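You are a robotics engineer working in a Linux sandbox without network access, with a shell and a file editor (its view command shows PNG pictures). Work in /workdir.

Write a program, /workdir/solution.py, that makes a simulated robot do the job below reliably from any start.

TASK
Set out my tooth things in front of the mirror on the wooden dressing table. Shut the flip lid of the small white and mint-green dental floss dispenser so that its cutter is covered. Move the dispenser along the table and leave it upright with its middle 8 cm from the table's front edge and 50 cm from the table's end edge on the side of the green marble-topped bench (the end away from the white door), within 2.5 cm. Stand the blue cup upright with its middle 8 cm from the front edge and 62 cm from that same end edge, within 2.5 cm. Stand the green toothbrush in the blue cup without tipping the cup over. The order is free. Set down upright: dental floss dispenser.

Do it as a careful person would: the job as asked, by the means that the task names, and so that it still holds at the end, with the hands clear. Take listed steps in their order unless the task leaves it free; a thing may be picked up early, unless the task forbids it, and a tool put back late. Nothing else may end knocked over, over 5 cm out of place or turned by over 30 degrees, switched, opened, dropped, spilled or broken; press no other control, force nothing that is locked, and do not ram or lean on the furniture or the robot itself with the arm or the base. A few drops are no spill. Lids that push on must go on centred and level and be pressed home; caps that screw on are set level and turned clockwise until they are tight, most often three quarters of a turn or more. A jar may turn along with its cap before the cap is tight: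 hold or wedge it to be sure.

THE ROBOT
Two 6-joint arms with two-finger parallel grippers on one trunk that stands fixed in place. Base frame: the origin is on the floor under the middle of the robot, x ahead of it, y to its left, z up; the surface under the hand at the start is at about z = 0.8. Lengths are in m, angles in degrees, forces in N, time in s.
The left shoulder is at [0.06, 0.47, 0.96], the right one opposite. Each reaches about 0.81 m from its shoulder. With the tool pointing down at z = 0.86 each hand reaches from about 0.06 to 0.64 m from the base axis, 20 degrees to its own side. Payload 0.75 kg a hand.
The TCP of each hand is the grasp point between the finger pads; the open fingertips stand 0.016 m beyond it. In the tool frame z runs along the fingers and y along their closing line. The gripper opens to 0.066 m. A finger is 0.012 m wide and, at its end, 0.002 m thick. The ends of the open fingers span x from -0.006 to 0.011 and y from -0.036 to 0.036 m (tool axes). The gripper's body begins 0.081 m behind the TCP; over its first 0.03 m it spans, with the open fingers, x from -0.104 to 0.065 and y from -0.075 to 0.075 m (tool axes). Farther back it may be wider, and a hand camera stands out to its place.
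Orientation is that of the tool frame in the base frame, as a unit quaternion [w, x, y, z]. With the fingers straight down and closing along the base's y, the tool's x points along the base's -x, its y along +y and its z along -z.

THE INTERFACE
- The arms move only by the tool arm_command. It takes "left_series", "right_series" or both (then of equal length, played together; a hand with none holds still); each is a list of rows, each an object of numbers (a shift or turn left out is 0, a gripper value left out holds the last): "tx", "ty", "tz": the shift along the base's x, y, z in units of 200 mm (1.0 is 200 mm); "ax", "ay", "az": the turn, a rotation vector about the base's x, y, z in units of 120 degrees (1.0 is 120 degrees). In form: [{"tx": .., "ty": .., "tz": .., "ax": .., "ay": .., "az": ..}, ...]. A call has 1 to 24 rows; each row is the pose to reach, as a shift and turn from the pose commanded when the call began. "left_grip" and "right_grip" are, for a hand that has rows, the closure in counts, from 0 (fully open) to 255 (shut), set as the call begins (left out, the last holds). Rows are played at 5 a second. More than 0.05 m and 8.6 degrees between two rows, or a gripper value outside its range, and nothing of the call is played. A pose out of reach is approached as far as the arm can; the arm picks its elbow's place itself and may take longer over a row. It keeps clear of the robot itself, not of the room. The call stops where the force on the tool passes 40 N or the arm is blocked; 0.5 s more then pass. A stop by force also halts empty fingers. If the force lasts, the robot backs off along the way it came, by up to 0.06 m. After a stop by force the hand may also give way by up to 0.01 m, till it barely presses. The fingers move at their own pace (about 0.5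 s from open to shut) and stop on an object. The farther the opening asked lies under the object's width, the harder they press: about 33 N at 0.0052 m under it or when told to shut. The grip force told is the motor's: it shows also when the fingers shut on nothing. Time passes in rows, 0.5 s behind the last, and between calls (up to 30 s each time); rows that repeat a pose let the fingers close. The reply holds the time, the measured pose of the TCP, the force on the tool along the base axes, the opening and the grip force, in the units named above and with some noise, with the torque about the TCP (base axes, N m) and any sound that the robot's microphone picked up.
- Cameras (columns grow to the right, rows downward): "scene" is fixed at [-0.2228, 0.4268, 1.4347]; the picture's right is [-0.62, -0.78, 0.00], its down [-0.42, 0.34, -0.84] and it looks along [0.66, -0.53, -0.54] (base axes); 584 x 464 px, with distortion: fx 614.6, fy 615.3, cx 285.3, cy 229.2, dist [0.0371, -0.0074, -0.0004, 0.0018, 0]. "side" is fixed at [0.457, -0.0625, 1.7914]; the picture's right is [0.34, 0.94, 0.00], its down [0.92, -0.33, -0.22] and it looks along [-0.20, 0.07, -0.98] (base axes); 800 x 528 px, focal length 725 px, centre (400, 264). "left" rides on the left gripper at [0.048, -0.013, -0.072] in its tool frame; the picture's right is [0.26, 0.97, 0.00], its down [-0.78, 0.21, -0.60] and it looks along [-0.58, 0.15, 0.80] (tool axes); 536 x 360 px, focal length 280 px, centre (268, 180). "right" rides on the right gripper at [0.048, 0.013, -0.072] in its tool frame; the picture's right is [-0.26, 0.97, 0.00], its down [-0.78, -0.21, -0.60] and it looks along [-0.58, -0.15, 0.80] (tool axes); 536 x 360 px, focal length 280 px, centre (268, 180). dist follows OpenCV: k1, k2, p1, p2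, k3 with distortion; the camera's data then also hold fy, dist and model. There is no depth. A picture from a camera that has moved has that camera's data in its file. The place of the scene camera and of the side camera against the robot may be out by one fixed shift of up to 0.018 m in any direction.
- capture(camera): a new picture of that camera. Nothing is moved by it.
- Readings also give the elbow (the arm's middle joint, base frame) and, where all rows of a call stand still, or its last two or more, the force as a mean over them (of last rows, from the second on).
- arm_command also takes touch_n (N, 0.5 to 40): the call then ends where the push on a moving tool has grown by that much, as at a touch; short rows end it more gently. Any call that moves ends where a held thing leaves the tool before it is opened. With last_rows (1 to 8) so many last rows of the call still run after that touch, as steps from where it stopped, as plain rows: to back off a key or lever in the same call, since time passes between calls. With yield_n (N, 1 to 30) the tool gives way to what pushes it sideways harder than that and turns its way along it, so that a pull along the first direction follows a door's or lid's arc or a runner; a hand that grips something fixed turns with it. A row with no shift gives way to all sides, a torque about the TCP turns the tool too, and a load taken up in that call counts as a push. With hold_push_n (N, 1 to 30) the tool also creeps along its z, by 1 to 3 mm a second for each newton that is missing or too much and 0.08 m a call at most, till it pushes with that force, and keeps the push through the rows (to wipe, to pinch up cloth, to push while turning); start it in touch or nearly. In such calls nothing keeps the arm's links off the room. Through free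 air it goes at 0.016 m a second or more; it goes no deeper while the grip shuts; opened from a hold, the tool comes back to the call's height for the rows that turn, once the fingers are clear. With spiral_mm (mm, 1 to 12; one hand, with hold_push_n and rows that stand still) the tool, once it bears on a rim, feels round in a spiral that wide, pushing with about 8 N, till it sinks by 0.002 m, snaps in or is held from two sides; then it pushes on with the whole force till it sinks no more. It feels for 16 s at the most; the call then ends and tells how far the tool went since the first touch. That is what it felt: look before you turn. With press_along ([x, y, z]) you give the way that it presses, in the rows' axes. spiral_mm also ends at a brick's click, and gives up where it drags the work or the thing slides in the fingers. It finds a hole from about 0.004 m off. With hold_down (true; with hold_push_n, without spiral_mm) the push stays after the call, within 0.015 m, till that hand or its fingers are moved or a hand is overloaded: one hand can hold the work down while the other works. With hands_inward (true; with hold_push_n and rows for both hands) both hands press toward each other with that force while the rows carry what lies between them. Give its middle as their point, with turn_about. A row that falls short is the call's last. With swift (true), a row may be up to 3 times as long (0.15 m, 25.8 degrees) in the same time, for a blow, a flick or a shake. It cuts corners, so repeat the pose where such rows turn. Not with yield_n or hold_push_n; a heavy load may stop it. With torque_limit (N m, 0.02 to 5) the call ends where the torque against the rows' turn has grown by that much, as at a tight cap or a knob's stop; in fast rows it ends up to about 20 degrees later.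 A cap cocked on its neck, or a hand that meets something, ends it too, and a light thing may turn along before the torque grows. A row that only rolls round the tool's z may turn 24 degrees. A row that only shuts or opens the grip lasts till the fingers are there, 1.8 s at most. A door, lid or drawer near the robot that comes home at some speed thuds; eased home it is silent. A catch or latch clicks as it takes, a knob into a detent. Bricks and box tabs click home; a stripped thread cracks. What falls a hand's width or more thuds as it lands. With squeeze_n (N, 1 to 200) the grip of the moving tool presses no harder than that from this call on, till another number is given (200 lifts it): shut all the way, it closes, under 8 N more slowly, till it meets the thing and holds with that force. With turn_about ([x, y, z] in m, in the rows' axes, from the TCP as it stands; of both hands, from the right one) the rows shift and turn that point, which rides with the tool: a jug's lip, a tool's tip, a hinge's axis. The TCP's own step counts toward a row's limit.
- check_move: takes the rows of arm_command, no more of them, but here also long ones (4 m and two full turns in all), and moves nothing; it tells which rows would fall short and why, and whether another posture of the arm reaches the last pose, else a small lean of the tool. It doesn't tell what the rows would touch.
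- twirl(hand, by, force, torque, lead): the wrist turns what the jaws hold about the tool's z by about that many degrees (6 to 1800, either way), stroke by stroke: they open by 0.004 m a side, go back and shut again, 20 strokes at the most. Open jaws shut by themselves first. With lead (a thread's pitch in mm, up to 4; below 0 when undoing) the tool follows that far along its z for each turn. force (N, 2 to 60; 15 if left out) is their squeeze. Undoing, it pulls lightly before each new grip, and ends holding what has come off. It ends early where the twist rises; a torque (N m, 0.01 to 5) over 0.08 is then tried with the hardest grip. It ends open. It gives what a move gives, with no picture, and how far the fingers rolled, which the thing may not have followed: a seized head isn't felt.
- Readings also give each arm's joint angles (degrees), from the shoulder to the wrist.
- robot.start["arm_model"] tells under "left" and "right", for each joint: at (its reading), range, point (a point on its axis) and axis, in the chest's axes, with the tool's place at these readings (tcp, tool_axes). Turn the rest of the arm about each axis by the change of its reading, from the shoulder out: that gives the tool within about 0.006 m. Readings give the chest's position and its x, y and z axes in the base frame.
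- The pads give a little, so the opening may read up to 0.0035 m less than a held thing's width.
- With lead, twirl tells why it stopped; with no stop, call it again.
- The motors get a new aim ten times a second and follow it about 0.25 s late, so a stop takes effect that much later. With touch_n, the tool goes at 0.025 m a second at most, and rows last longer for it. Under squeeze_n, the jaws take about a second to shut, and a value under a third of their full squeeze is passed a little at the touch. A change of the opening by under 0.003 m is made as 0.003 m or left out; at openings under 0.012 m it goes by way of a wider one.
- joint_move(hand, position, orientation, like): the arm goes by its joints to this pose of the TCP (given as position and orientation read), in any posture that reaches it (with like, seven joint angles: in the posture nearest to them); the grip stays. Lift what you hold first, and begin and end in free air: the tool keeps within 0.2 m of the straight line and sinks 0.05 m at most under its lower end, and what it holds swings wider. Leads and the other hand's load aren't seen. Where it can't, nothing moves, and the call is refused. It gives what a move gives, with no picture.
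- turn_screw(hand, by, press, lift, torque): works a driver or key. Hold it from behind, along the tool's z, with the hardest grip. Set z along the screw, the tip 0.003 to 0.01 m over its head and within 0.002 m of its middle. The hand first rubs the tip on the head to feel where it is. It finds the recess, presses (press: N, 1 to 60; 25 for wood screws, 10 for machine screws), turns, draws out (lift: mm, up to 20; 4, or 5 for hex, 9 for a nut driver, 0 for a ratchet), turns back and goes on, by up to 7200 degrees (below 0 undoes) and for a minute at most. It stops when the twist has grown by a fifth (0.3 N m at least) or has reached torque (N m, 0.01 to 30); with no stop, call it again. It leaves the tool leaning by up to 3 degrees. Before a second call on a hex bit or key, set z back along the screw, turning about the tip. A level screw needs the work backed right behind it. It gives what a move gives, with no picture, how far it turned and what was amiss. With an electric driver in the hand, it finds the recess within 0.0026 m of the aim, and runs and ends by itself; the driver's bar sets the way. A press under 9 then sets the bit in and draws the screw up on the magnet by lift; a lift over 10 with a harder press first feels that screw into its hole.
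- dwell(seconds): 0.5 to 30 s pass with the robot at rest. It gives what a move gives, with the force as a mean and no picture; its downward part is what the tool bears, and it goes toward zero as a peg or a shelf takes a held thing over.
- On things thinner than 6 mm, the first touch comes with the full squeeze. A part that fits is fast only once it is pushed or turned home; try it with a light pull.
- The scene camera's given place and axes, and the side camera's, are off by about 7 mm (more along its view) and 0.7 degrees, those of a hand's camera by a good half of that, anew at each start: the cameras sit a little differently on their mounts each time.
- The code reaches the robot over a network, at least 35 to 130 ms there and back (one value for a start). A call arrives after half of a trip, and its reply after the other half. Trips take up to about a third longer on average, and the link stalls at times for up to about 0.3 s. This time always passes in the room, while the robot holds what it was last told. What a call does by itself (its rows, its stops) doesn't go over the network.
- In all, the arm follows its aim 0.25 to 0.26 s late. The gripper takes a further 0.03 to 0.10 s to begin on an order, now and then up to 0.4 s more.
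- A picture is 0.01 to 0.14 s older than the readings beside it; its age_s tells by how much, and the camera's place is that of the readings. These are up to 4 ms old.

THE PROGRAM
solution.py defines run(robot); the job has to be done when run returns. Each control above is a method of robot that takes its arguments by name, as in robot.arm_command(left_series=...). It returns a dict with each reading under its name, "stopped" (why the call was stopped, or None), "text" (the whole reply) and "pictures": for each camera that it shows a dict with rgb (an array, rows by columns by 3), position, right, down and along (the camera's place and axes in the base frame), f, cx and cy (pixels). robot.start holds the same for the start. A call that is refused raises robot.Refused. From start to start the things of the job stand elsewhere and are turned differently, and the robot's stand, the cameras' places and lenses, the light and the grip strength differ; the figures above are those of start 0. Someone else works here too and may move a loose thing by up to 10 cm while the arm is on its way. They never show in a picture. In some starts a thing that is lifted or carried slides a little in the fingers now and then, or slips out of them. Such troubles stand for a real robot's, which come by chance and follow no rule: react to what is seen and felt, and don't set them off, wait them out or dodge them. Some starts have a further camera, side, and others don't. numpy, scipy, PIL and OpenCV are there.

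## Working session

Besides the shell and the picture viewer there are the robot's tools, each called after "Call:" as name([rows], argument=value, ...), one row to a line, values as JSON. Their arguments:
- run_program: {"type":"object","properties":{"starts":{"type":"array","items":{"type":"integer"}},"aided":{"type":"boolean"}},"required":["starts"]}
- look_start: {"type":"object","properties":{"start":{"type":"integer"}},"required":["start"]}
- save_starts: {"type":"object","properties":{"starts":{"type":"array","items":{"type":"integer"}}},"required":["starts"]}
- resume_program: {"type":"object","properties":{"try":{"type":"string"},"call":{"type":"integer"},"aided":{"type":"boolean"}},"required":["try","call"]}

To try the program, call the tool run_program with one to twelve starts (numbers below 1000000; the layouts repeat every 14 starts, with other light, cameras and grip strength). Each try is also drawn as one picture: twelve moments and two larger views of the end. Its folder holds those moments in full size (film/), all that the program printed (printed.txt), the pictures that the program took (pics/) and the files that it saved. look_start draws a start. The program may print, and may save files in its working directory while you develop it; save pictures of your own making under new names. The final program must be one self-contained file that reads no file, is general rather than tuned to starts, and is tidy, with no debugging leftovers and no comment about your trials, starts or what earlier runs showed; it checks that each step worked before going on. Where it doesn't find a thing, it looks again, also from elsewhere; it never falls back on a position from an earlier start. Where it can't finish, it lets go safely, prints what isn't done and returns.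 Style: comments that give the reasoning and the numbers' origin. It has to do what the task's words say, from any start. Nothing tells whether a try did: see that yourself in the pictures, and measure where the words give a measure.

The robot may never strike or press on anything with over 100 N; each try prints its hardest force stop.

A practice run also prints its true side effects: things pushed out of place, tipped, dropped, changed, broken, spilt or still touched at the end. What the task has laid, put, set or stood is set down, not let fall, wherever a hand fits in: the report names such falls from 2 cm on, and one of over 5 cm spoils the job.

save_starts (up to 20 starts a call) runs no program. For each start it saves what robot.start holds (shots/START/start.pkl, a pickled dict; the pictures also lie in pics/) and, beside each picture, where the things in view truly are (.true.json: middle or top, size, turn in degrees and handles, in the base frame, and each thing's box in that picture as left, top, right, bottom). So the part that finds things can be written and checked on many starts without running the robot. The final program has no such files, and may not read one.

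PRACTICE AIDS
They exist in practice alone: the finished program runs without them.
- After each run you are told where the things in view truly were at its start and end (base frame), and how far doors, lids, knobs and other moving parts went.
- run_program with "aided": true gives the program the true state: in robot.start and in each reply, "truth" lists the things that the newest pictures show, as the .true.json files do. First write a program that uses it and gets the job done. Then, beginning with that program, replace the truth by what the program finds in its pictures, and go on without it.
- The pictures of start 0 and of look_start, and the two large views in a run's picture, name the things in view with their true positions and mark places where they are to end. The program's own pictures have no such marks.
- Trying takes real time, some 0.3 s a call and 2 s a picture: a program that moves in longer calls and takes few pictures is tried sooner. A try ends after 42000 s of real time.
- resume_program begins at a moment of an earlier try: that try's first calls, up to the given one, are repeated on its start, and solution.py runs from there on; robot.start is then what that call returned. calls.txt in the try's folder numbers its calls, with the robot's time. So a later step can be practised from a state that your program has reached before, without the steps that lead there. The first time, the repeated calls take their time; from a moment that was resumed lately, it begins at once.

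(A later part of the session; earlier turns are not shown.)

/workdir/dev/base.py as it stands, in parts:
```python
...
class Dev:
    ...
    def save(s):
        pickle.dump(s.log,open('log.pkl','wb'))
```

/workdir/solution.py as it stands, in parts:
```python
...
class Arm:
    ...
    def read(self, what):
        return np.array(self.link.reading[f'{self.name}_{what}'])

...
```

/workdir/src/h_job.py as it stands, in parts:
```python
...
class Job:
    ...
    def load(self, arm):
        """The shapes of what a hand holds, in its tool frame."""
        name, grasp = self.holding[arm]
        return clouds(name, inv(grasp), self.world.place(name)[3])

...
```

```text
truly, at the end (base frame, m): dental floss box lid middle [0.356, 0.063, 0.842], turned to -0.0 degrees (shut 0.0, open 130.0); dental floss box middle [0.356, 0.062, 0.818], turned 180.0 degrees; dressing table top [0.362, -0.16, 0.8], turned -90.0 degrees; rinse cup middle [0.357, -0.054, 0.843], turned -163.0 degrees; toothbrush middle [0.344, -0.074, 0.888], turned -124.0 degrees; lipstick cap middle [0.36, 0.42, 0.847], turned -94.0 degrees; lipstick cap middle [0.391, 0.421, 0.847], turned -89.0 degrees; lipstick middle [0.36, 0.42, 0.832], turned -94.0 degrees; lipstick cap middle [0.42, 0.42, 0.847], turned -84.0 degrees; lipstick middle [0.391, 0.421, 0.832], turned -89.0 degrees; curling iron switch middle [0.396, -0.33, 0.841], slid to 0.0 (shut 0.0, open 0.022); eye shadow compact lid middle [0.39, 0.482, 0.815], turned to -0.0 degrees (shut 0.0, open 115.0); lipstick middle [0.42, 0.42, 0.832], turned -84.0 degrees; claw hair clip jaw middle [0.396, 0.362, 0.815], turned to -0.0 degrees (shut 0.0, open 38.0); hair wax jar lid middle [0.4, 0.282, 0.843], turned -91.0 degrees; eye shadow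 compact middle [0.391, 0.482, 0.805], turned -89.0 degrees
truly, parts that move: dental floss box lid turns from 0 (shut) to 130 (open) degrees: 110 at the start, -0 to 110.1 on the way, -0 at the end; mirror face turns from 0 (shut) to 40 (open) degrees: 0 at the start, 0 to 0 on the way, 0 at the end; curling iron switch slides from 0 (shut) to 22 (open) mm: 0 at the start, 0 to 0 on the way, 0 at the end; lighted mirror dial turns from 0 (shut) to 120 (open) degrees: 0 at the start, 0 to 0 on the way, 0 at the end; curling iron clamp turns from 0 (shut) to 25 (open) degrees: -0 at the start, -0 to -0 on the way, -0 at the end; hair dryer switch slides from 0 (shut) to 24 (open) mm: -0 at the start, -0 to -0 on the way, -0 at the end; heated roller set switch slides from 0 (shut) to 16 (open) mm: 0 at the start, 0 to 0 on the way, 0 at the end; claw hair clip jaw turns from 0 (shut) to 38 (open) degrees: -0 at the start, -0 to -0 on the way, -0 at the end
The tooth things are set out.

start 128: the program ran to its end; ended at 289 s after 201 calls; force stops 0; side effects: none; picture: runs/031_start128/film.png
truly, at the start (base frame, m): dental floss box lid middle [0.352, -0.013, 0.842], turned to 110.0 degrees (shut 0.0, open 130.0); dental floss box middle [0.36, 0.001, 0.818], turned 149.0 degrees; dressing table top [0.362, -0.06, 0.8], turned -90.0 degrees; rinse cup middle [0.408, -0.091, 0.843], turned 111.0 degrees; toothbrush middle [0.443, 0.114, 0.808], turned 92.0 degrees; curling iron switch middle [0.396, -0.23, 0.841], slid to 0.0 (shut 0.0, open 0.022); curling iron middle [0.513, -0.23, 0.821], turned 0.0 degrees; mirror face middle [0.623, 0.1, 1.035], turned to 0.0 degrees (shut 0.0, open 40.0); nail polish bottle cap middle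 [0.574, -0.078, 0.855], turned -85.0 degrees; nail polish bottle cap middle [0.574, -0.042, 0.855], turned -82.0 degrees; hair wax jar lid middle [0.4, 0.382, 0.843], turned -91.0 degrees; curling iron clamp middle [0.546, -0.23, 0.844], turned to -0.0 degrees (shut 0.0, open 25.0); hair wax jar middle [0.4, 0.382, 0.823], turned -91.0 degrees; nail polish bottle middle [0.574, -0.078, 0.825], turned -85.0 degrees; nail polish bottle middle [0.574, -0.042, 0.825], turned -82.0 degrees; nail polish bottle cap middle [0.61, -0.078, 0.855], turned -81.0 degrees
truly, at the end (base frame, m): dental floss box lid middle [0.355, 0.157, 0.842], turned to -0.0 degrees (shut 0.0, open 130.0); dental floss box middle [0.355, 0.157, 0.818], turned -180.0 degrees; dressing table top [0.362, -0.06, 0.8], turned -90.0 degrees; rinse cup middle [0.355, 0.038, 0.843], turned 110.0 degrees; toothbrush middle [0.378, 0.044, 0.888], turned 16.0 degrees; lipstick cap middle [0.36, 0.52, 0.847], turned -94.0 degrees; hair wax jar lid middle [0.4, 0.382, 0.843], turned -91.0 degrees; lipstick cap middle [0.391, 0.521, 0.847], turned -89.0 degrees; lipstick middle [0.36, 0.52, 0.832], turned -94.0 degrees; lipstick cap middle [0.42, 0.52, 0.847], turned -84.0 degrees; hair wax jar middle [0.4, 0.382, 0.823], turned -91.0 degrees; claw hair clip jaw middle [0.396, 0.462, 0.815], turned to -0.0 degrees (shut 0.0, open 38.0); hair dryer switch middle [0.393, -0.556, 0.843], slid to -0.0 (shut 0.0, open 0.024); lipstick middle [0.391, 0.521, 0.832], turned -89.0 degrees; claw hair clip middle [0.416, 0.461, 0.822], turned -92.0 degrees; lipstick middle [0.42, 0.52, 0.832], turned -84.0 degrees
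truly, parts that move: dental floss box lid turns from 0 (shut) to 130 (open) degrees: 110 at the start, -0 to 110 on the way, -0 at the end; curling iron switch slides from 0 (shut) to 22 (open) mm: 0 at the start, 0 to 0 on the way, 0 at the end; mirror face turns from 0 (shut) to 40 (open) degrees: 0 at the start, 0 to 0 on the way, 0 at the end; curling iron clamp turns from 0 (shut) to 25 (open) degrees: -0 at the start, -0 to -0 on the way, -0 at the end; hair dryer switch slides from 0 (shut) to 24 (open) mm: -0 at the start, -0 to -0 on the way, -0 at the end; lighted mirror dial turns from 0 (shut) to 120 (open) degrees: 0 at the start, 0 to 0 on the way, 0 at the end; center dresser drawer slides from 0 (shut) to 328 (open) mm: 0 at the start, 0 to 0 on the way, 0 at the end; heated roller set switch slides from 0 (shut) to 16 (open) mm: 0 at the start, 0 to 0 on the way, 0 at the end
The tooth things are set out.

start 129: the program ran to its end; ended at 335 s after 227 calls; force stops 0; side effects: none; picture: runs/031_start129/film.png
truly, at the start (base frame, m): dental floss box lid middle [0.355, -0.041, 0.842], turned to 110.0 degrees (shut 0.0, open 130.0); dental floss box middle [0.339, -0.037, 0.818], turned -106.0 degrees; dressing table top [0.362, -0.11, 0.8], turned -90.0 degrees; rinse cup middle [0.334, -0.15, 0.843], turned 16.0 degrees; toothbrush middle [0.399, 0.064, 0.808], turned -3.0 degrees; curling iron switch middle [0.396, -0.28, 0.841], slid to 0.0 (shut 0.0, open 0.022); curling iron middle [0.513, -0.28, 0.821], turned 0.0 degrees; nail polish bottle cap middle [0.574, -0.128, 0.855], turned -85.0 degrees; nail polish bottle cap middle [0.574, -0.092, 0.855], turned -82.0 degrees; curling iron clamp middle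 [0.546, -0.28, 0.844], turned to -0.0 degrees (shut 0.0, open 25.0); mirror face middle [0.623, 0.05, 1.035], turned to 0.0 degrees (shut 0.0, open 40.0); nail polish bottle middle [0.574, -0.128, 0.825], turned -85.0 degrees; hair wax jar lid middle [0.4, 0.332, 0.843], turned -91.0 degrees; nail polish bottle cap middle [0.61, -0.128, 0.855], turned -81.0 degrees; nail polish bottle middle [0.574, -0.092, 0.825], turned -82.0 degrees; nail polish bottle cap middle [0.61, -0.093, 0.855], turned -94.0 degrees
truly, at the end (base frame, m): dental floss box lid middle [0.356, 0.111, 0.842], turned to -0.0 degrees (shut 0.0, open 130.0); dental floss box middle [0.356, 0.11, 0.818], turned -179.0 degrees; dressing table top [0.362, -0.11, 0.8], turned -90.0 degrees; rinse cup middle [0.355, -0.011, 0.843], turned 14.0 degrees; toothbrush middle [0.377, -0.019, 0.889], turned -21.0 degrees; lipstick cap middle [0.36, 0.47, 0.847], turned -94.0 degrees; lipstick cap middle [0.391, 0.471, 0.847], turned -89.0 degrees; lipstick middle [0.36, 0.47, 0.832], turned -94.0 degrees; lipstick cap middle [0.42, 0.47, 0.847], turned -84.0 degrees; hair wax jar lid middle [0.4, 0.332, 0.843], turned -91.0 degrees; lipstick middle [0.391, 0.471, 0.832], turned -89.0 degrees; claw hair clip jaw middle [0.396, 0.412, 0.815], turned to -0.0 degrees (shut 0.0, open 38.0); lipstick middle [0.42, 0.47, 0.832], turned -84.0 degrees; curling iron switch middle [0.396, -0.28, 0.841], slid to 0.0 (shut 0.0, open 0.022); hair wax jar middle [0.4, 0.332, 0.823], turned -91.0 degrees; claw hair clip middle [0.416, 0.411, 0.822], turned -92.0 degrees
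truly, parts that move: dental floss box lid turns from 0 (shut) to 130 (open) degrees: 110 at the start, -0 to 110.1 on the way, -0 at the end; curling iron switch slides from 0 (shut) to 22 (open) mm: 0 at the start, 0 to 0 on the way, 0 at the end; curling iron clamp turns from 0 (shut) to 25 (open) degrees: -0 at the start, -0 to -0 on the way, -0 at the end; mirror face turns from 0 (shut) to 40 (open) degrees: 0 at the start, 0 to 0 on the way, 0 at the end; hair dryer switch slides from 0 (shut) to 24 (open) mm: -0 at the start, -0 to -0 on the way, -0 at the end; lighted mirror dial turns from 0 (shut) to 120 (open) degrees: 0 at the start, 0 to 0 on the way, 0 at the end; heated roller set switch slides from 0 (shut) to 16 (open) mm: 0 at the start, 0 to 0 on the way, 0 at the end; center dresser drawer slides from 0 (shut) to 328 (open) mm: 0 at the start, 0 to 0 on the way, 0 at the end
The tooth things are set out.

start 130: the program ran to its end; ended at 374 s after 277 calls; force stops 0; side effects: none; picture: runs/031_start130/film.png
truly, at the start (base frame, m): dental floss box lid middle [0.384, -0.031, 0.842], turned to 110.0 degrees (shut 0.0, open 130.0); dental floss box middle [0.4, -0.027, 0.818], turned 105.0 degrees; dressing table top [0.362, -0.11, 0.8], turned -90.0 degrees; rinse cup middle [0.316, -0.075, 0.843], turned -58.0 degrees; toothbrush middle [0.434, 0.138, 0.808], turned -101.0 degrees; curling iron switch middle [0.396, -0.28, 0.841], slid to 0.0 (shut 0.0, open 0.022); hair wax jar lid middle [0.4, 0.332, 0.843], turned -91.0 degrees; hair wax jar middle [0.4, 0.332, 0.823], turned -91.0 degrees; mirror face middle [0.623, 0.05, 1.035], turned to 0.0 degrees (shut 0.0, open 40.0); curling iron middle [0.513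, -0.28, 0.821], turned 0.0 degrees; nail polish bottle cap middle [0.574, -0.128, 0.855], turned -85.0 degrees; nail polish bottle cap middle [0.574, -0.092, 0.855], turned -82.0 degrees; curling iron clamp middle [0.546, -0.28, 0.844], turned to -0.0 degrees (shut 0.0, open 25.0); nail polish bottle middle [0.574, -0.128, 0.825], turned -85.0 degrees; nail polish bottle middle [0.574, -0.092, 0.825], turned -82.0 degrees; nail polish bottle cap middle [0.61, -0.128, 0.855], turned -81.0 degrees
truly, at the end (base frame, m): dental floss box lid middle [0.357, 0.109, 0.842], turned to -0.0 degrees (shut 0.0, open 130.0); dental floss box middle [0.357, 0.109, 0.818], turned -167.0 degrees; dressing table top [0.362, -0.11, 0.8], turned -90.0 degrees; rinse cup middle [0.355, -0.011, 0.843], turned -61.0 degrees; toothbrush middle [0.354, -0.035, 0.889], turned -92.0 degrees; lipstick cap middle [0.36, 0.47, 0.847], turned -94.0 degrees; lipstick cap middle [0.391, 0.471, 0.847], turned -89.0 degrees; lipstick middle [0.36, 0.47, 0.832], turned -94.0 degrees; lipstick cap middle [0.42, 0.47, 0.847], turned -84.0 degrees; hair wax jar lid middle [0.4, 0.332, 0.843], turned -91.0 degrees; lipstick middle [0.391, 0.471, 0.832], turned -89.0 degrees; claw hair clip jaw middle [0.396, 0.412, 0.815], turned to -0.0 degrees (shut 0.0, open 38.0); lipstick middle [0.42, 0.47, 0.832], turned -84.0 degrees; curling iron switch middle [0.396, -0.28, 0.841], slid to 0.0 (shut 0.0, open 0.022); hair wax jar middle [0.4, 0.332, 0.823], turned -91.0 degrees; claw hair clip middle [0.416, 0.411, 0.822], turned -92.0 degrees
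truly, parts that move: dental floss box lid turns from 0 (shut) to 130 (open) degrees: 110 at the start, -0 to 110.1 on the way, -0 at the end; curling iron switch slides from 0 (shut) to 22 (open) mm: 0 at the start, 0 to 0 on the way, 0 at the end; mirror face turns from 0 (shut) to 40 (open) degrees: 0 at the start, 0 to 0 on the way, 0 at the end; curling iron clamp turns from 0 (shut) to 25 (open) degrees: -0 at the start, -0 to -0 on the way, -0 at the end; hair dryer switch slides from 0 (shut) to 24 (open) mm: -0 at the start, -0 to -0 on the way, -0 at the end; lighted mirror dial turns from 0 (shut) to 120 (open) degrees: 0 at the start, 0 to 0 on the way, 0 at the end; claw hair clip jaw turns from 0 (shut) to 38 (open) degrees: -0 at the start, -0 to -0 on the way, -0 at the end; heated roller set switch slides from 0 (shut) to 16 (open) mm: 0 at the start, 0 to 0 on the way, 0 at the end
The tooth things are set out.

start 131: the program ran to its end; ended at 308 s after 209 calls; force stops 0; side effects: none; picture: runs/031_start131/film.png
truly, at the start (base frame, m): dental floss box lid middle [0.371, -0.114, 0.842], turned to 110.0 degrees (shut 0.0, open 130.0); dental floss box middle [0.357, -0.105, 0.818], turned -124.0 degrees; dressing table top [0.362, -0.11, 0.8], turned -90.0 degrees; rinse cup middle [0.44, -0.148, 0.843], turned -110.0 degrees; toothbrush middle [0.438, 0.137, 0.808], turned -85.0 degrees; curling iron switch middle [0.396, -0.28, 0.841], slid to 0.0 (shut 0.0, open 0.022); curling iron middle [0.513, -0.28, 0.821], turned 0.0 degrees; curling iron clamp middle [0.546, -0.28, 0.844], turned to -0.0 degrees (shut 0.0, open 25.0); mirror face middle [0.623, 0.05, 1.035], turned to 0.0 degrees (shut 0.0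, open 40.0); nail polish bottle cap middle [0.574, -0.128, 0.855], turned -85.0 degrees; hair wax jar lid middle [0.4, 0.332, 0.843], turned -91.0 degrees; curling iron cord middle [0.548, -0.329, 0.809]; nail polish bottle cap middle [0.574, -0.092, 0.855], turned -82.0 degrees; lighted mirror dial middle [0.586, 0.05, 0.835], turned to 0.0 degrees (shut 0.0, open 120.0); hair wax jar middle [0.4, 0.332, 0.823], turned -91.0 degrees; nail polish bottle cap middle [0.61, -0.128, 0.855], turned -81.0 degrees
truly, at the end (base frame, m): dental floss box lid middle [0.35, 0.101, 0.842], turned to -0.0 degrees (shut 0.0, open 130.0); dental floss box middle [0.35, 0.101, 0.818], turned 0.0 degrees; dressing table top [0.362, -0.11, 0.8], turned -90.0 degrees; rinse cup middle [0.348, -0.017, 0.843], turned -106.0 degrees; toothbrush middle [0.347, -0.041, 0.888], turned -92.0 degrees; lipstick cap middle [0.36, 0.47, 0.847], turned -94.0 degrees; lipstick cap middle [0.39, 0.472, 0.847], turned -89.0 degrees; lipstick middle [0.36, 0.47, 0.832], turned -94.0 degrees; lipstick cap middle [0.42, 0.47, 0.847], turned -84.0 degrees; hair wax jar lid middle [0.4, 0.332, 0.843], turned -91.0 degrees; lipstick middle [0.39, 0.472, 0.832], turned -89.0 degrees; claw hair clip jaw middle [0.396, 0.412, 0.815], turned to -0.0 degrees (shut 0.0, open 38.0); curling iron switch middle [0.396, -0.28, 0.841], slid to 0.0 (shut 0.0, open 0.022); lipstick middle [0.42, 0.47, 0.832], turned -84.0 degrees; hair wax jar middle [0.4, 0.332, 0.823], turned -91.0 degrees; claw hair clip middle [0.416, 0.411, 0.822], turned -92.0 degrees
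truly, parts that move: dental floss box lid turns from 0 (shut) to 130 (open) degrees: 110 at the start, -0 to 110.1 on the way, -0 at the end; curling iron switch slides from 0 (shut) to 22 (open) mm: 0 at the start, 0 to 0 on the way, 0 at the end; curling iron clamp turns from 0 (shut) to 25 (open) degrees: -0 at the start, -0 to -0 on the way, -0 at the end; mirror face turns from 0 (shut) to 40 (open) degrees: 0 at the start, 0 to 0 on the way, 0 at the end; lighted mirror dial turns from 0 (shut) to 120 (open) degrees: 0 at the start, 0 to 0 on the way, 0 at the end; hair dryer switch slides from 0 (shut) to 24 (open) mm: -0 at the start, -0 to -0 on the way, -0 at the end; center dresser drawer slides from 0 (shut) to 328 (open) mm: 0 at the start, 0 to 0 on the way, 0 at the end; heated roller set switch slides from 0 (shut) to 16 (open) mm: 0 at the start, 0 to 0 on the way, 0 at the end
The tooth things are set out.

start 132: the program ran to its end; ended at 285 s after 207 calls; force stops 0; side effects: none; picture: runs/031_start132/film.png
truly, at the start (base frame, m): dental floss box lid middle [0.346, -0.068, 0.842], turned to 110.0 degrees (shut 0.0, open 130.0); dental floss box middle [0.352, -0.053, 0.818], turned 159.0 degrees; dressing table top [0.362, -0.16, 0.8], turned -90.0 degrees; rinse cup middle [0.448, -0.204, 0.843], turned -125.0 degrees; toothbrush middle [0.436, 0.061, 0.808], turned 96.0 degrees; curling iron switch middle [0.396, -0.33, 0.841], slid to 0.0 (shut 0.0, open 0.022); curling iron middle [0.513, -0.33, 0.821], turned 0.0 degrees; nail polish bottle cap middle [0.574, -0.178, 0.855], turned -85.0 degrees; curling iron clamp middle [0.546, -0.33, 0.844], turned to -0.0 degrees (shut 0.0, open 25.0); nail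 polish bottle cap middle [0.574, -0.142, 0.855], turned -82.0 degrees; hair wax jar lid middle [0.4, 0.282, 0.843], turned -91.0 degrees; nail polish bottle middle [0.574, -0.178, 0.825], turned -85.0 degrees; nail polish bottle cap middle [0.61, -0.178, 0.855], turned -81.0 degrees; nail polish bottle middle [0.574, -0.142, 0.825], turned -82.0 degrees; nail polish bottle cap middle [0.61, -0.143, 0.855], turned -94.0 degrees; mirror face middle [0.623, 0.0, 1.035], turned to 0.0 degrees (shut 0.0, open 40.0)
truly, at the end (base frame, m): dental floss box lid middle [0.356, 0.057, 0.842], turned to -0.0 degrees (shut 0.0, open 130.0); dental floss box middle [0.356, 0.056, 0.818], turned 179.0 degrees; dressing table top [0.362, -0.16, 0.8], turned -90.0 degrees; rinse cup middle [0.353, -0.06, 0.843], turned -127.0 degrees; toothbrush middle [0.369, -0.077, 0.889], turned -46.0 degrees; lipstick middle [0.36, 0.42, 0.832], turned -94.0 degrees; lipstick middle [0.391, 0.421, 0.832], turned -89.0 degrees; curling iron switch middle [0.396, -0.33, 0.841], slid to 0.0 (shut 0.0, open 0.022); hair wax jar lid middle [0.4, 0.282, 0.843], turned -91.0 degrees; lipstick middle [0.42, 0.42, 0.832], turned -84.0 degrees; claw hair clip jaw middle [0.396, 0.362, 0.815], turned to -0.0 degrees (shut 0.0, open 38.0); claw hair clip middle [0.416, 0.361, 0.822], turned -92.0 degrees; hair wax jar middle [0.4, 0.282, 0.823], turned -91.0 degrees; hair dryer switch middle [0.393, -0.656, 0.843], slid to -0.0 (shut 0.0, open 0.024); curling iron middle [0.513, -0.33, 0.821], turned 0.0 degrees; hair dryer middle [0.434, -0.602, 0.837], turned -90.0 degrees
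truly, parts that move: dental floss box lid turns from 0 (shut) to 130 (open) degrees: 110 at the start, -0 to 110.1 on the way, -0 at the end; curling iron switch slides from 0 (shut) to 22 (open) mm: 0 at the start, 0 to 0 on the way, 0 at the end; curling iron clamp turns from 0 (shut) to 25 (open) degrees: -0 at the start, -0 to -0 on the way, -0 at the end; mirror face turns from 0 (shut) to 40 (open) degrees: 0 at the start, 0 to 0 on the way, 0 at the end; hair dryer switch slides from 0 (shut) to 24 (open) mm: -0 at the start, -0 to -0 on the way, -0 at the end; lighted mirror dial turns from 0 (shut) to 120 (open) degrees: 0 at the start, 0 to 0 on the way, 0 at the end; heated roller set switch slides from 0 (shut) to 16 (open) mm: 0 at the start, 0 to 0 on the way, 0 at the end; claw hair clip jaw turns from 0 (shut) to 38 (open) degrees: -0 at the start, -0 to -0 on the way, -0 at the end
The tooth things are set out.

start 133: the program ran to its end; ended at 394 s after 271 calls; force stops 0; side effects: none; picture: runs/031_start133/film.png
truly, at the start (base frame, m): dental floss box lid middle [0.301, -0.155, 0.842], turned to 110.0 degrees (shut 0.0, open 130.0); dental floss box middle [0.287, -0.164, 0.818], turned -56.0 degrees; dressing table top [0.362, -0.16, 0.8], turned -90.0 degrees; rinse cup middle [0.422, -0.044, 0.843], turned -1.0 degrees; toothbrush middle [0.441, 0.02, 0.808], turned -180.0 degrees; curling iron switch middle [0.396, -0.33, 0.841], slid to 0.0 (shut 0.0, open 0.022); curling iron middle [0.513, -0.33, 0.821], turned 0.0 degrees; curling iron clamp middle [0.546, -0.33, 0.844], turned to -0.0 degrees (shut 0.0, open 25.0); curling iron cord middle [0.548, -0.379, 0.809]; nail polish bottle cap middle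 [0.574, -0.178, 0.855], turned -85.0 degrees; hair wax jar lid middle [0.4, 0.282, 0.843], turned -91.0 degrees; mirror face middle [0.623, 0.0, 1.035], turned to 0.0 degrees (shut 0.0, open 40.0); hair dryer middle [0.434, -0.602, 0.837], turned -90.0 degrees; shampoo pump bottle pump middle [0.712, -0.51, 0.998], slid to -0.0 (shut 0.0, open 0.013); nail polish bottle cap middle [0.61, -0.178, 0.855], turned -81.0 degrees; nail polish bottle cap middle [0.574, -0.142, 0.855], turned -82.0 degrees
truly, at the end (base frame, m): dental floss box lid middle [0.354, 0.058, 0.842], turned to -0.0 degrees (shut 0.0, open 130.0); dental floss box middle [0.354, 0.059, 0.818], turned 1.0 degrees; dressing table top [0.362, -0.16, 0.8], turned -90.0 degrees; rinse cup middle [0.357, -0.061, 0.843], turned 4.0 degrees; toothbrush middle [0.349, -0.084, 0.888], turned -110.0 degrees; lipstick cap middle [0.36, 0.42, 0.847], turned -94.0 degrees; lipstick cap middle [0.391, 0.421, 0.847], turned -89.0 degrees; lipstick middle [0.36, 0.42, 0.832], turned -94.0 degrees; lipstick cap middle [0.42, 0.42, 0.847], turned -84.0 degrees; curling iron switch middle [0.396, -0.33, 0.841], slid to 0.0 (shut 0.0, open 0.022); lipstick middle [0.391, 0.421, 0.832], turned -89.0 degrees; eye shadow compact lid middle [0.39, 0.482, 0.815], turned to -0.0 degrees (shut 0.0, open 115.0); lipstick middle [0.42, 0.42, 0.832], turned -84.0 degrees; claw hair clip jaw middle [0.396, 0.362, 0.815], turned to -0.0 degrees (shut 0.0, open 38.0); hair wax jar lid middle [0.4, 0.282, 0.843], turned -91.0 degrees; eye shadow compact middle [0.391, 0.482, 0.805], turned -89.0 degrees
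truly, parts that move: dental floss box lid turns from 0 (shut) to 130 (open) degrees: 110 at the start, -0 to 110.1 on the way, -0 at the end; curling iron switch slides from 0 (shut) to 22 (open) mm: 0 at the start, 0 to 0 on the way, 0 at the end; curling iron clamp turns from 0 (shut) to 25 (open) degrees: -0 at the start, -0 to -0 on the way, -0 at the end; mirror face turns from 0 (shut) to 40 (open) degrees: 0 at the start, 0 to 0 on the way, 0 at the end; shampoo pump bottle pump slides from 0 (shut) to 13 (open) mm: -0 at the start, -0 to -0 on the way, -0 at the end; hair dryer switch slides from 0 (shut) to 24 (open) mm: -0 at the start, -0 to -0 on the way, -0 at the end; lighted mirror dial turns from 0 (shut) to 120 (open) degrees: 0 at the start, 0 to 0 on the way, 0 at the end; heated roller set switch slides from 0 (shut) to 16 (open) mm: 0 at the start, 0 to 0 on the way, 0 at the end
The tooth things are set out.

start 134: the program ran to its end; ended at 341 s after 227 calls; force stops 0; side effects: none; picture: runs/031_start134/film.png
truly, at the start (base frame, m): dental floss box lid middle [0.371, -0.071, 0.842], turned to 110.0 degrees (shut 0.0, open 130.0); dental floss box middle [0.384, -0.06, 0.818], turned 131.0 degrees; dressing table top [0.362, -0.16, 0.8], turned -90.0 degrees; rinse cup middle [0.397, -0.18, 0.843], turned 27.0 degrees; toothbrush middle [0.451, 0.071, 0.808], turned 91.0 degrees; curling iron switch middle [0.396, -0.33, 0.841], slid to 0.0 (shut 0.0, open 0.022); nail polish bottle cap middle [0.574, -0.178, 0.855], turned -85.0 degrees; nail polish bottle cap middle [0.574, -0.142, 0.855], turned -82.0 degrees; hair wax jar lid middle [0.4, 0.282, 0.843], turned -91.0 degrees; curling iron middle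 [0.513, -0.33, 0.821], turned 0.0 degrees; mirror face middle [0.623, 0.0, 1.035], turned to 0.0 degrees (shut 0.0, open 40.0); curling iron clamp middle [0.546, -0.33, 0.844], turned to -0.0 degrees (shut 0.0, open 25.0); hair wax jar middle [0.4, 0.282, 0.823], turned -91.0 degrees; nail polish bottle middle [0.574, -0.178, 0.825], turned -85.0 degrees; nail polish bottle middle [0.574, -0.142, 0.825], turned -82.0 degrees; nail polish bottle cap middle [0.61, -0.178, 0.855], turned -81.0 degrees
truly, at the end (base frame, m): dental floss box lid middle [0.356, 0.06, 0.842], turned to -0.0 degrees (shut 0.0, open 130.0); dental floss box middle [0.356, 0.059, 0.818], turned 180.0 degrees; dressing table top [0.362, -0.16, 0.8], turned -90.0 degrees; rinse cup middle [0.355, -0.057, 0.843], turned 28.0 degrees; toothbrush middle [0.375, -0.07, 0.888], turned -34.0 degrees; lipstick cap middle [0.36, 0.42, 0.847], turned -94.0 degrees; lipstick cap middle [0.391, 0.421, 0.847], turned -89.0 degrees; lipstick middle [0.36, 0.42, 0.832], turned -94.0 degrees; lipstick cap middle [0.42, 0.42, 0.847], turned -84.0 degrees; curling iron switch middle [0.396, -0.33, 0.841], slid to 0.0 (shut 0.0, open 0.022); lipstick middle [0.391, 0.421, 0.832], turned -89.0 degrees; eye shadow compact lid middle [0.39, 0.482, 0.815], turned to -0.0 degrees (shut 0.0, open 115.0); lipstick middle [0.42, 0.42, 0.832], turned -84.0 degrees; hair wax jar lid middle [0.4, 0.282, 0.843], turned -91.0 degrees; claw hair clip jaw middle [0.396, 0.362, 0.815], turned to -0.0 degrees (shut 0.0, open 38.0); eye shadow compact middle [0.391, 0.482, 0.805], turned -89.0 degrees
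truly, parts that move: dental floss box lid turns from 0 (shut) to 130 (open) degrees: 110 at the start, -0 to 110.1 on the way, -0 at the end; curling iron switch slides from 0 (shut) to 22 (open) mm: 0 at the start, 0 to 0 on the way, 0 at the end; mirror face turns from 0 (shut) to 40 (open) degrees: 0 at the start, 0 to 0 on the way, 0 at the end; curling iron clamp turns from 0 (shut) to 25 (open) degrees: -0 at the start, -0 to -0 on the way, -0 at the end; hair dryer switch slides from 0 (shut) to 24 (open) mm: -0 at the start, -0 to -0 on the way, -0 at the end; lighted mirror dial turns from 0 (shut) to 120 (open) degrees: 0 at the start, 0 to 0 on the way, 0 at the end; heated roller set switch slides from 0 (shut) to 16 (open) mm: 0 at the start, 0 to 0 on the way, 0 at the end; claw hair clip jaw turns from 0 (shut) to 38 (open) degrees: -0 at the start, -0 to -0 on the way, -0 at the end
The tooth things are set out.

start 135: the program ran to its end; ended at 370 s after 249 calls; force stops 0; side effects: none; picture: runs/031_start135/film.png
truly, at the start (base frame, m): dental floss box lid middle [0.387, -0.12, 0.842], turned to 110.0 degrees (shut 0.0, open 130.0); dental floss box middle [0.38, -0.105, 0.818], turned -154.0 degrees; dressing table top [0.362, -0.06, 0.8], turned -90.0 degrees; rinse cup middle [0.431, 0.034, 0.843], turned -23.0 degrees; toothbrush middle [0.441, 0.12, 0.808], turned -180.0 degrees; curling iron switch middle [0.396, -0.23, 0.841], slid to 0.0 (shut 0.0, open 0.022); mirror face middle [0.623, 0.1, 1.035], turned to 0.0 degrees (shut 0.0, open 40.0); hair wax jar lid middle [0.4, 0.382, 0.843], turned -91.0 degrees; hair wax jar middle [0.4, 0.382, 0.823], turned -91.0 degrees; lighted mirror dial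 middle [0.586, 0.1, 0.835], turned to 0.0 degrees (shut 0.0, open 120.0); curling iron middle [0.513, -0.23, 0.821], turned 0.0 degrees; curling iron clamp middle [0.546, -0.23, 0.844], turned to -0.0 degrees (shut 0.0, open 25.0); nail polish bottle cap middle [0.574, -0.042, 0.855], turned -82.0 degrees; nail polish bottle cap middle [0.574, -0.078, 0.855], turned -85.0 degrees; heated roller middle [0.577, 0.374, 0.861], turned -90.0 degrees; lighted mirror middle [0.622, 0.1, 0.918], turned -90.0 degrees
truly, at the end (base frame, m): dental floss box lid middle [0.354, 0.148, 0.842], turned to -0.0 degrees (shut 0.0, open 130.0); dental floss box middle [0.355, 0.148, 0.818], turned -89.0 degrees; dressing table top [0.362, -0.06, 0.8], turned -90.0 degrees; rinse cup middle [0.357, 0.031, 0.843], turned -19.0 degrees; toothbrush middle [0.345, 0.01, 0.889], turned -121.0 degrees; lipstick cap middle [0.36, 0.52, 0.847], turned -94.0 degrees; hair wax jar lid middle [0.4, 0.382, 0.843], turned -91.0 degrees; lipstick cap middle [0.391, 0.521, 0.847], turned -89.0 degrees; lipstick middle [0.36, 0.52, 0.832], turned -94.0 degrees; hair wax jar middle [0.4, 0.382, 0.823], turned -91.0 degrees; claw hair clip jaw middle [0.396, 0.462, 0.815], turned to -0.0 degrees (shut 0.0, open 38.0); hair dryer switch middle [0.393, -0.556, 0.843], slid to -0.0 (shut 0.0, open 0.024); lipstick middle [0.391, 0.521, 0.832], turned -89.0 degrees; claw hair clip middle [0.416, 0.461, 0.822], turned -92.0 degrees; curling iron switch middle [0.396, -0.23, 0.841], slid to 0.0 (shut 0.0, open 0.022); eye shadow compact lid middle [0.39, 0.582, 0.815], turned to -0.0 degrees (shut 0.0, open 115.0)
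truly, parts that move: dental floss box lid turns from 0 (shut) to 130 (open) degrees: 110 at the start, -0 to 110 on the way, -0 at the end; curling iron switch slides from 0 (shut) to 22 (open) mm: 0 at the start, 0 to 0 on the way, 0 at the end; mirror face turns from 0 (shut) to 40 (open) degrees: 0 at the start, 0 to 0 on the way, 0 at the end; lighted mirror dial turns from 0 (shut) to 120 (open) degrees: 0 at the start, 0 to 0 on the way, 0 at the end; curling iron clamp turns from 0 (shut) to 25 (open) degrees: -0 at the start, -0 to -0 on the way, -0 at the end; hair dryer switch slides from 0 (shut) to 24 (open) mm: -0 at the start, -0 to -0 on the way, -0 at the end; claw hair clip jaw turns from 0 (shut) to 38 (open) degrees: -0 at the start, -0 to -0 on the way, -0 at the end; center dresser drawer slides from 0 (shut) to 328 (open) mm: 0 at the start, 0 to 0 on the way, 0 at the end
The tooth things are set out.
```

```bash
cd /workdir; cmp solution.py dev/final_v3.py && cmp solution.py runs/031_start135/solution.py && echo "same file as tried"
grep -n -i "say(\|note(\|truth\|open(\|#DEV\|pickle\|self.info" solution.py; grep -n "print(" solution.py
cat runs/031_*/printed.txt | sort | uniq -c; ls runs/031_start135/film
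python3 - <<'E'
import numpy as np
# (start, table top x, y, dispenser x, y, cup x, y), from the run's true end positions
R=[(124,.362,-.11,.353,.105,.355,-.013),(125,.362,-.16,.35,.056,.353,-.063),(126,.362,-.06,.355,.161,.352,.045),(127,.362,-.16,.356,.062,.357,-.054),
(128,.362,-.06,.355,.157,.355,.038),(129,.362,-.11,.356,.11,.355,-.011),(130,.362,-.11,.357,.109,.355,-.011),(131,.362,-.11,.35,.101,.348,-.017),
(132,.362,-.16,.356,.056,.353,-.06),(133,.362,-.16,.354,.059,.357,-.061),(134,.362,-.16,.356,.059,.355,-.057),(135,.362,-.06,.355,.148,.357,.031)]
for s,tx,ty,dx,dy,cx,cy in R:
    f,e=tx-.092,ty+.72;print(s,'dispenser %.0f mm, cup %.0f mm'%(1e3*np.hypot(dx-f-.08,dy-e+.5),1e3*np.hypot(cx-f-.08,cy-e+.62)))
from PIL import Image,ImageDraw
im=Image.new('RGB',(4*400,3*320))
for i,r in enumerate(R):
    t=Image.open(f'runs/031_start{r[0]}/film.png').crop((68,600,572,1000)).resize((400,320));ImageDraw.Draw(t).text((4,4),str(r[0]),fill='red');im.paste(t,(i%4*400,i//4*320))
im.save('view/ends.png')
E
```

```text
same file as tried
1461:                print(f'Looking again: {trouble}.')
1477:                print(f'While drawing back: {trouble}.')
1478:        print('\n'.join(f'Not done: {what}.' for what in self.undone()) or 'The tooth things are set out.')
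1486:        print(f'Giving up: {reason}.')
     12 The tooth things are set out.
00_0s.png
01_22s.png
02_54s.png
03_74s.png
04_102s.png
05_123s.png
06_156s.png
07_185s.png
08_220s.png
09_258s.png
10_318s.png
11_370s.png
124 dispenser 6 mm, cup 6 mm
125 dispenser 4 mm, cup 4 mm
126 dispenser 5 mm, cup 5 mm
127 dispenser 6 mm, cup 9 mm
128 dispenser 6 mm, cup 5 mm
129 dispenser 6 mm, cup 5 mm
130 dispenser 7 mm, cup 5 mm
131 dispenser 9 mm, cup 7 mm
132 dispenser 7 mm, cup 3 mm
133 dispenser 4 mm, cup 7 mm
134 dispenser 6 mm, cup 6 mm
135 dispenser 13 mm, cup 11 mm
```

View /workdir/view/ends.png

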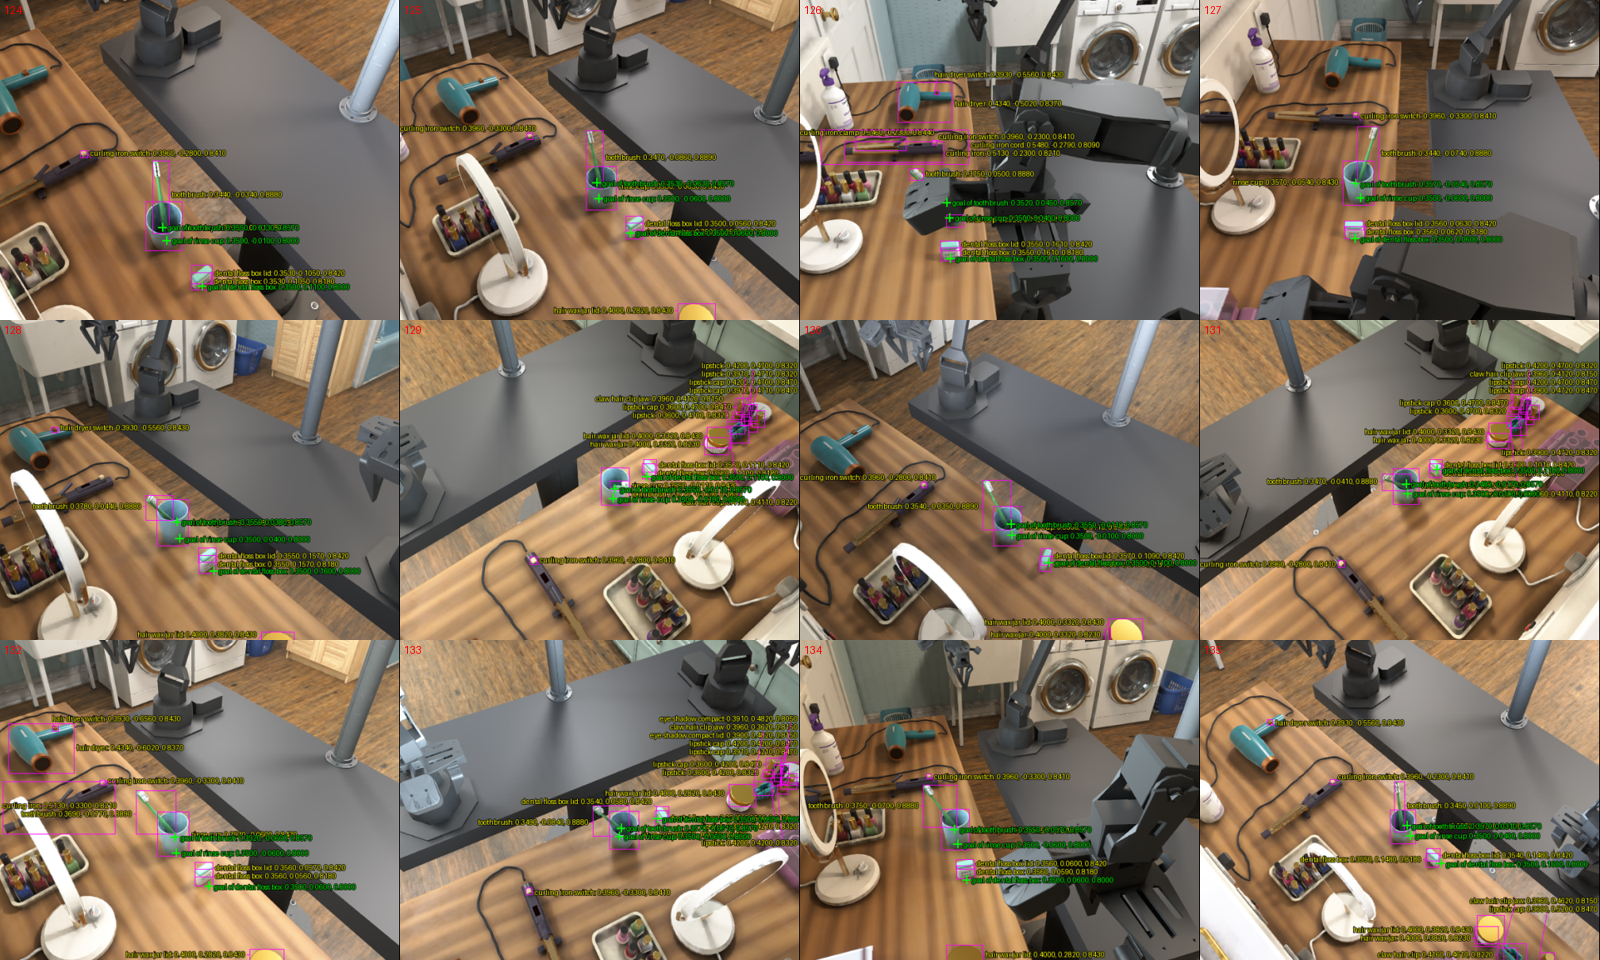

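View /workdir/runs/031_start130/film.png

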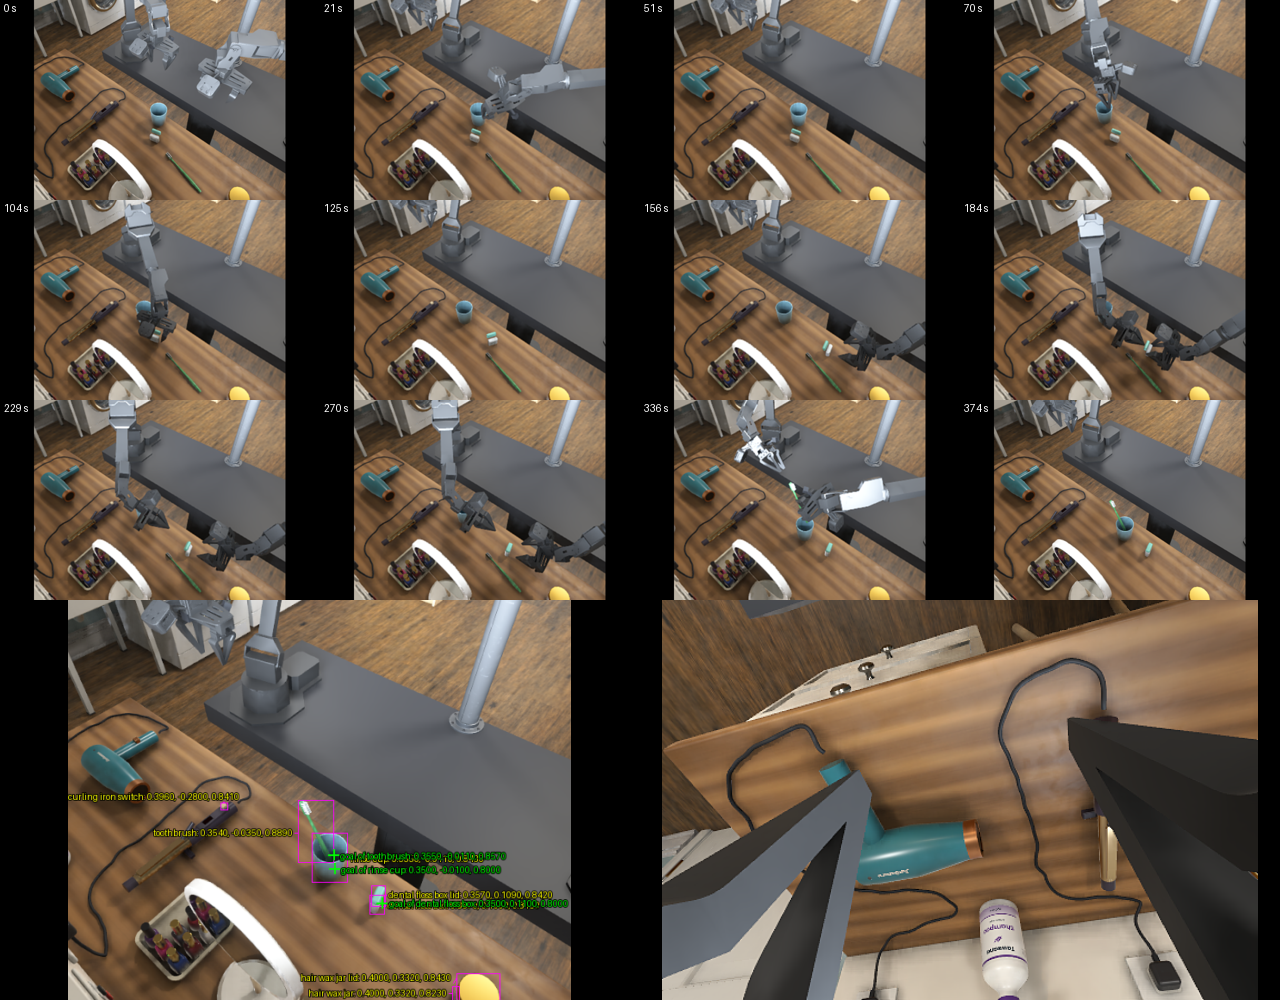

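```bash
cd /workdir; python3 - <<'E'
import json,glob,numpy as np
from PIL import Image,ImageDraw
def caps(run):
    t=[l.split()[1] for l in open(f'runs/{run}/calls.txt') if l.split()[-1]=='capture' or ' capture' in l]
    f=[p for p in sorted(glob.glob(f'runs/{run}/pics/*.png')) if not p.split('/')[-1].startswith('000')]
    return list(zip(map(float,t),f)),len(t),len(f)
sel=[]
c,a,b=caps('031_start130');print(a,b)
for t,f in c:
    if 55<t<80: print(t,f[-14:],np.round(json.load(open(f[:-3]+'json')).get('position',0),3))
sel+=[('130',t,f) for t,f in c if 165<t<275][-8:]
c,a,b=caps('031_start135');print(a,b,[t for t,f in c if t>95])
sel+=[('135',t,f) for t,f in c if 95<t<290][:16]
im=Image.new('RGB',(6*268,4*180))
for i,(r,t,f) in enumerate(sel):
    x=Image.open(f).resize((268,180));ImageDraw.Draw(x).text((3,3),f'{r} {t:.0f}s {f[-9:-4]}',fill='yellow');im.paste(x,(i%6*268,i//6*180))
im.save('view/a.png')
E
```

```text
39 39
56.7 /046_right.png [ 0.315 -0.122  1.075]
60.2 /049_right.png [ 0.22  -0.176  0.997]
64.6 /053_right.png [ 0.322 -0.148  1.037]
72.7 /058_right.png [ 0.366 -0.126  1.044]
39 39 [105.4, 106.9, 124.8, 143.1, 153.7, 156.3, 188.1, 212.0, 213.4, 232.2, 243.7, 245.2, 266.3, 277.7, 280.1, 297.6, 313.4, 314.8, 328.9, 350.5, 354.1, 364.1]
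```

View /workdir/view/a.png

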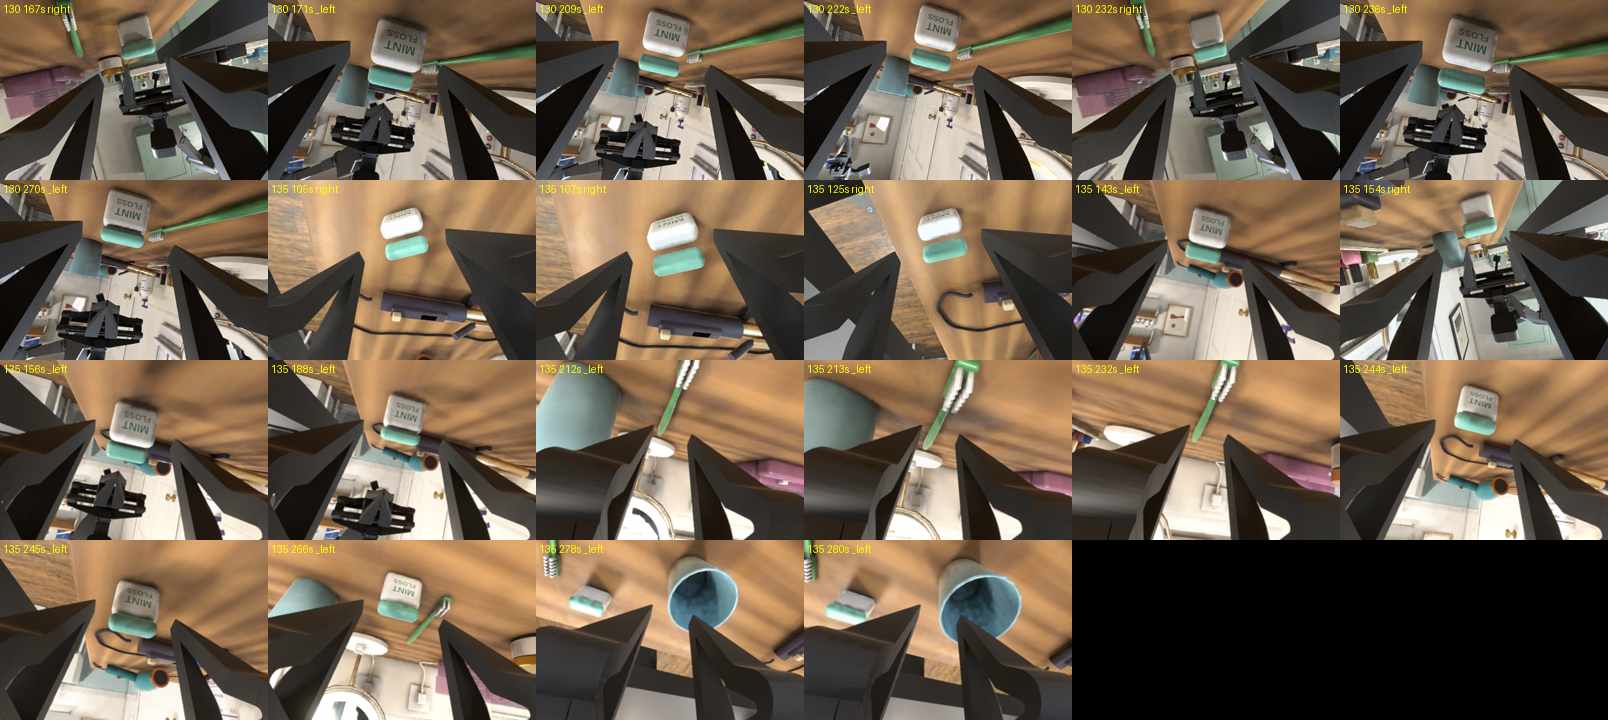

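```bash
cd /workdir && cmp solution.py dev/final_v3.py && echo identical && python3 -c "import ast;ast.parse(open('solution.py').read());print('parses')" && wc -l solution.py && grep -nE "open\(|pickle|truth|imwrite|np\.load|np\.save" solution.py | head
```

```text
identical
parses
1487 solution.py
```

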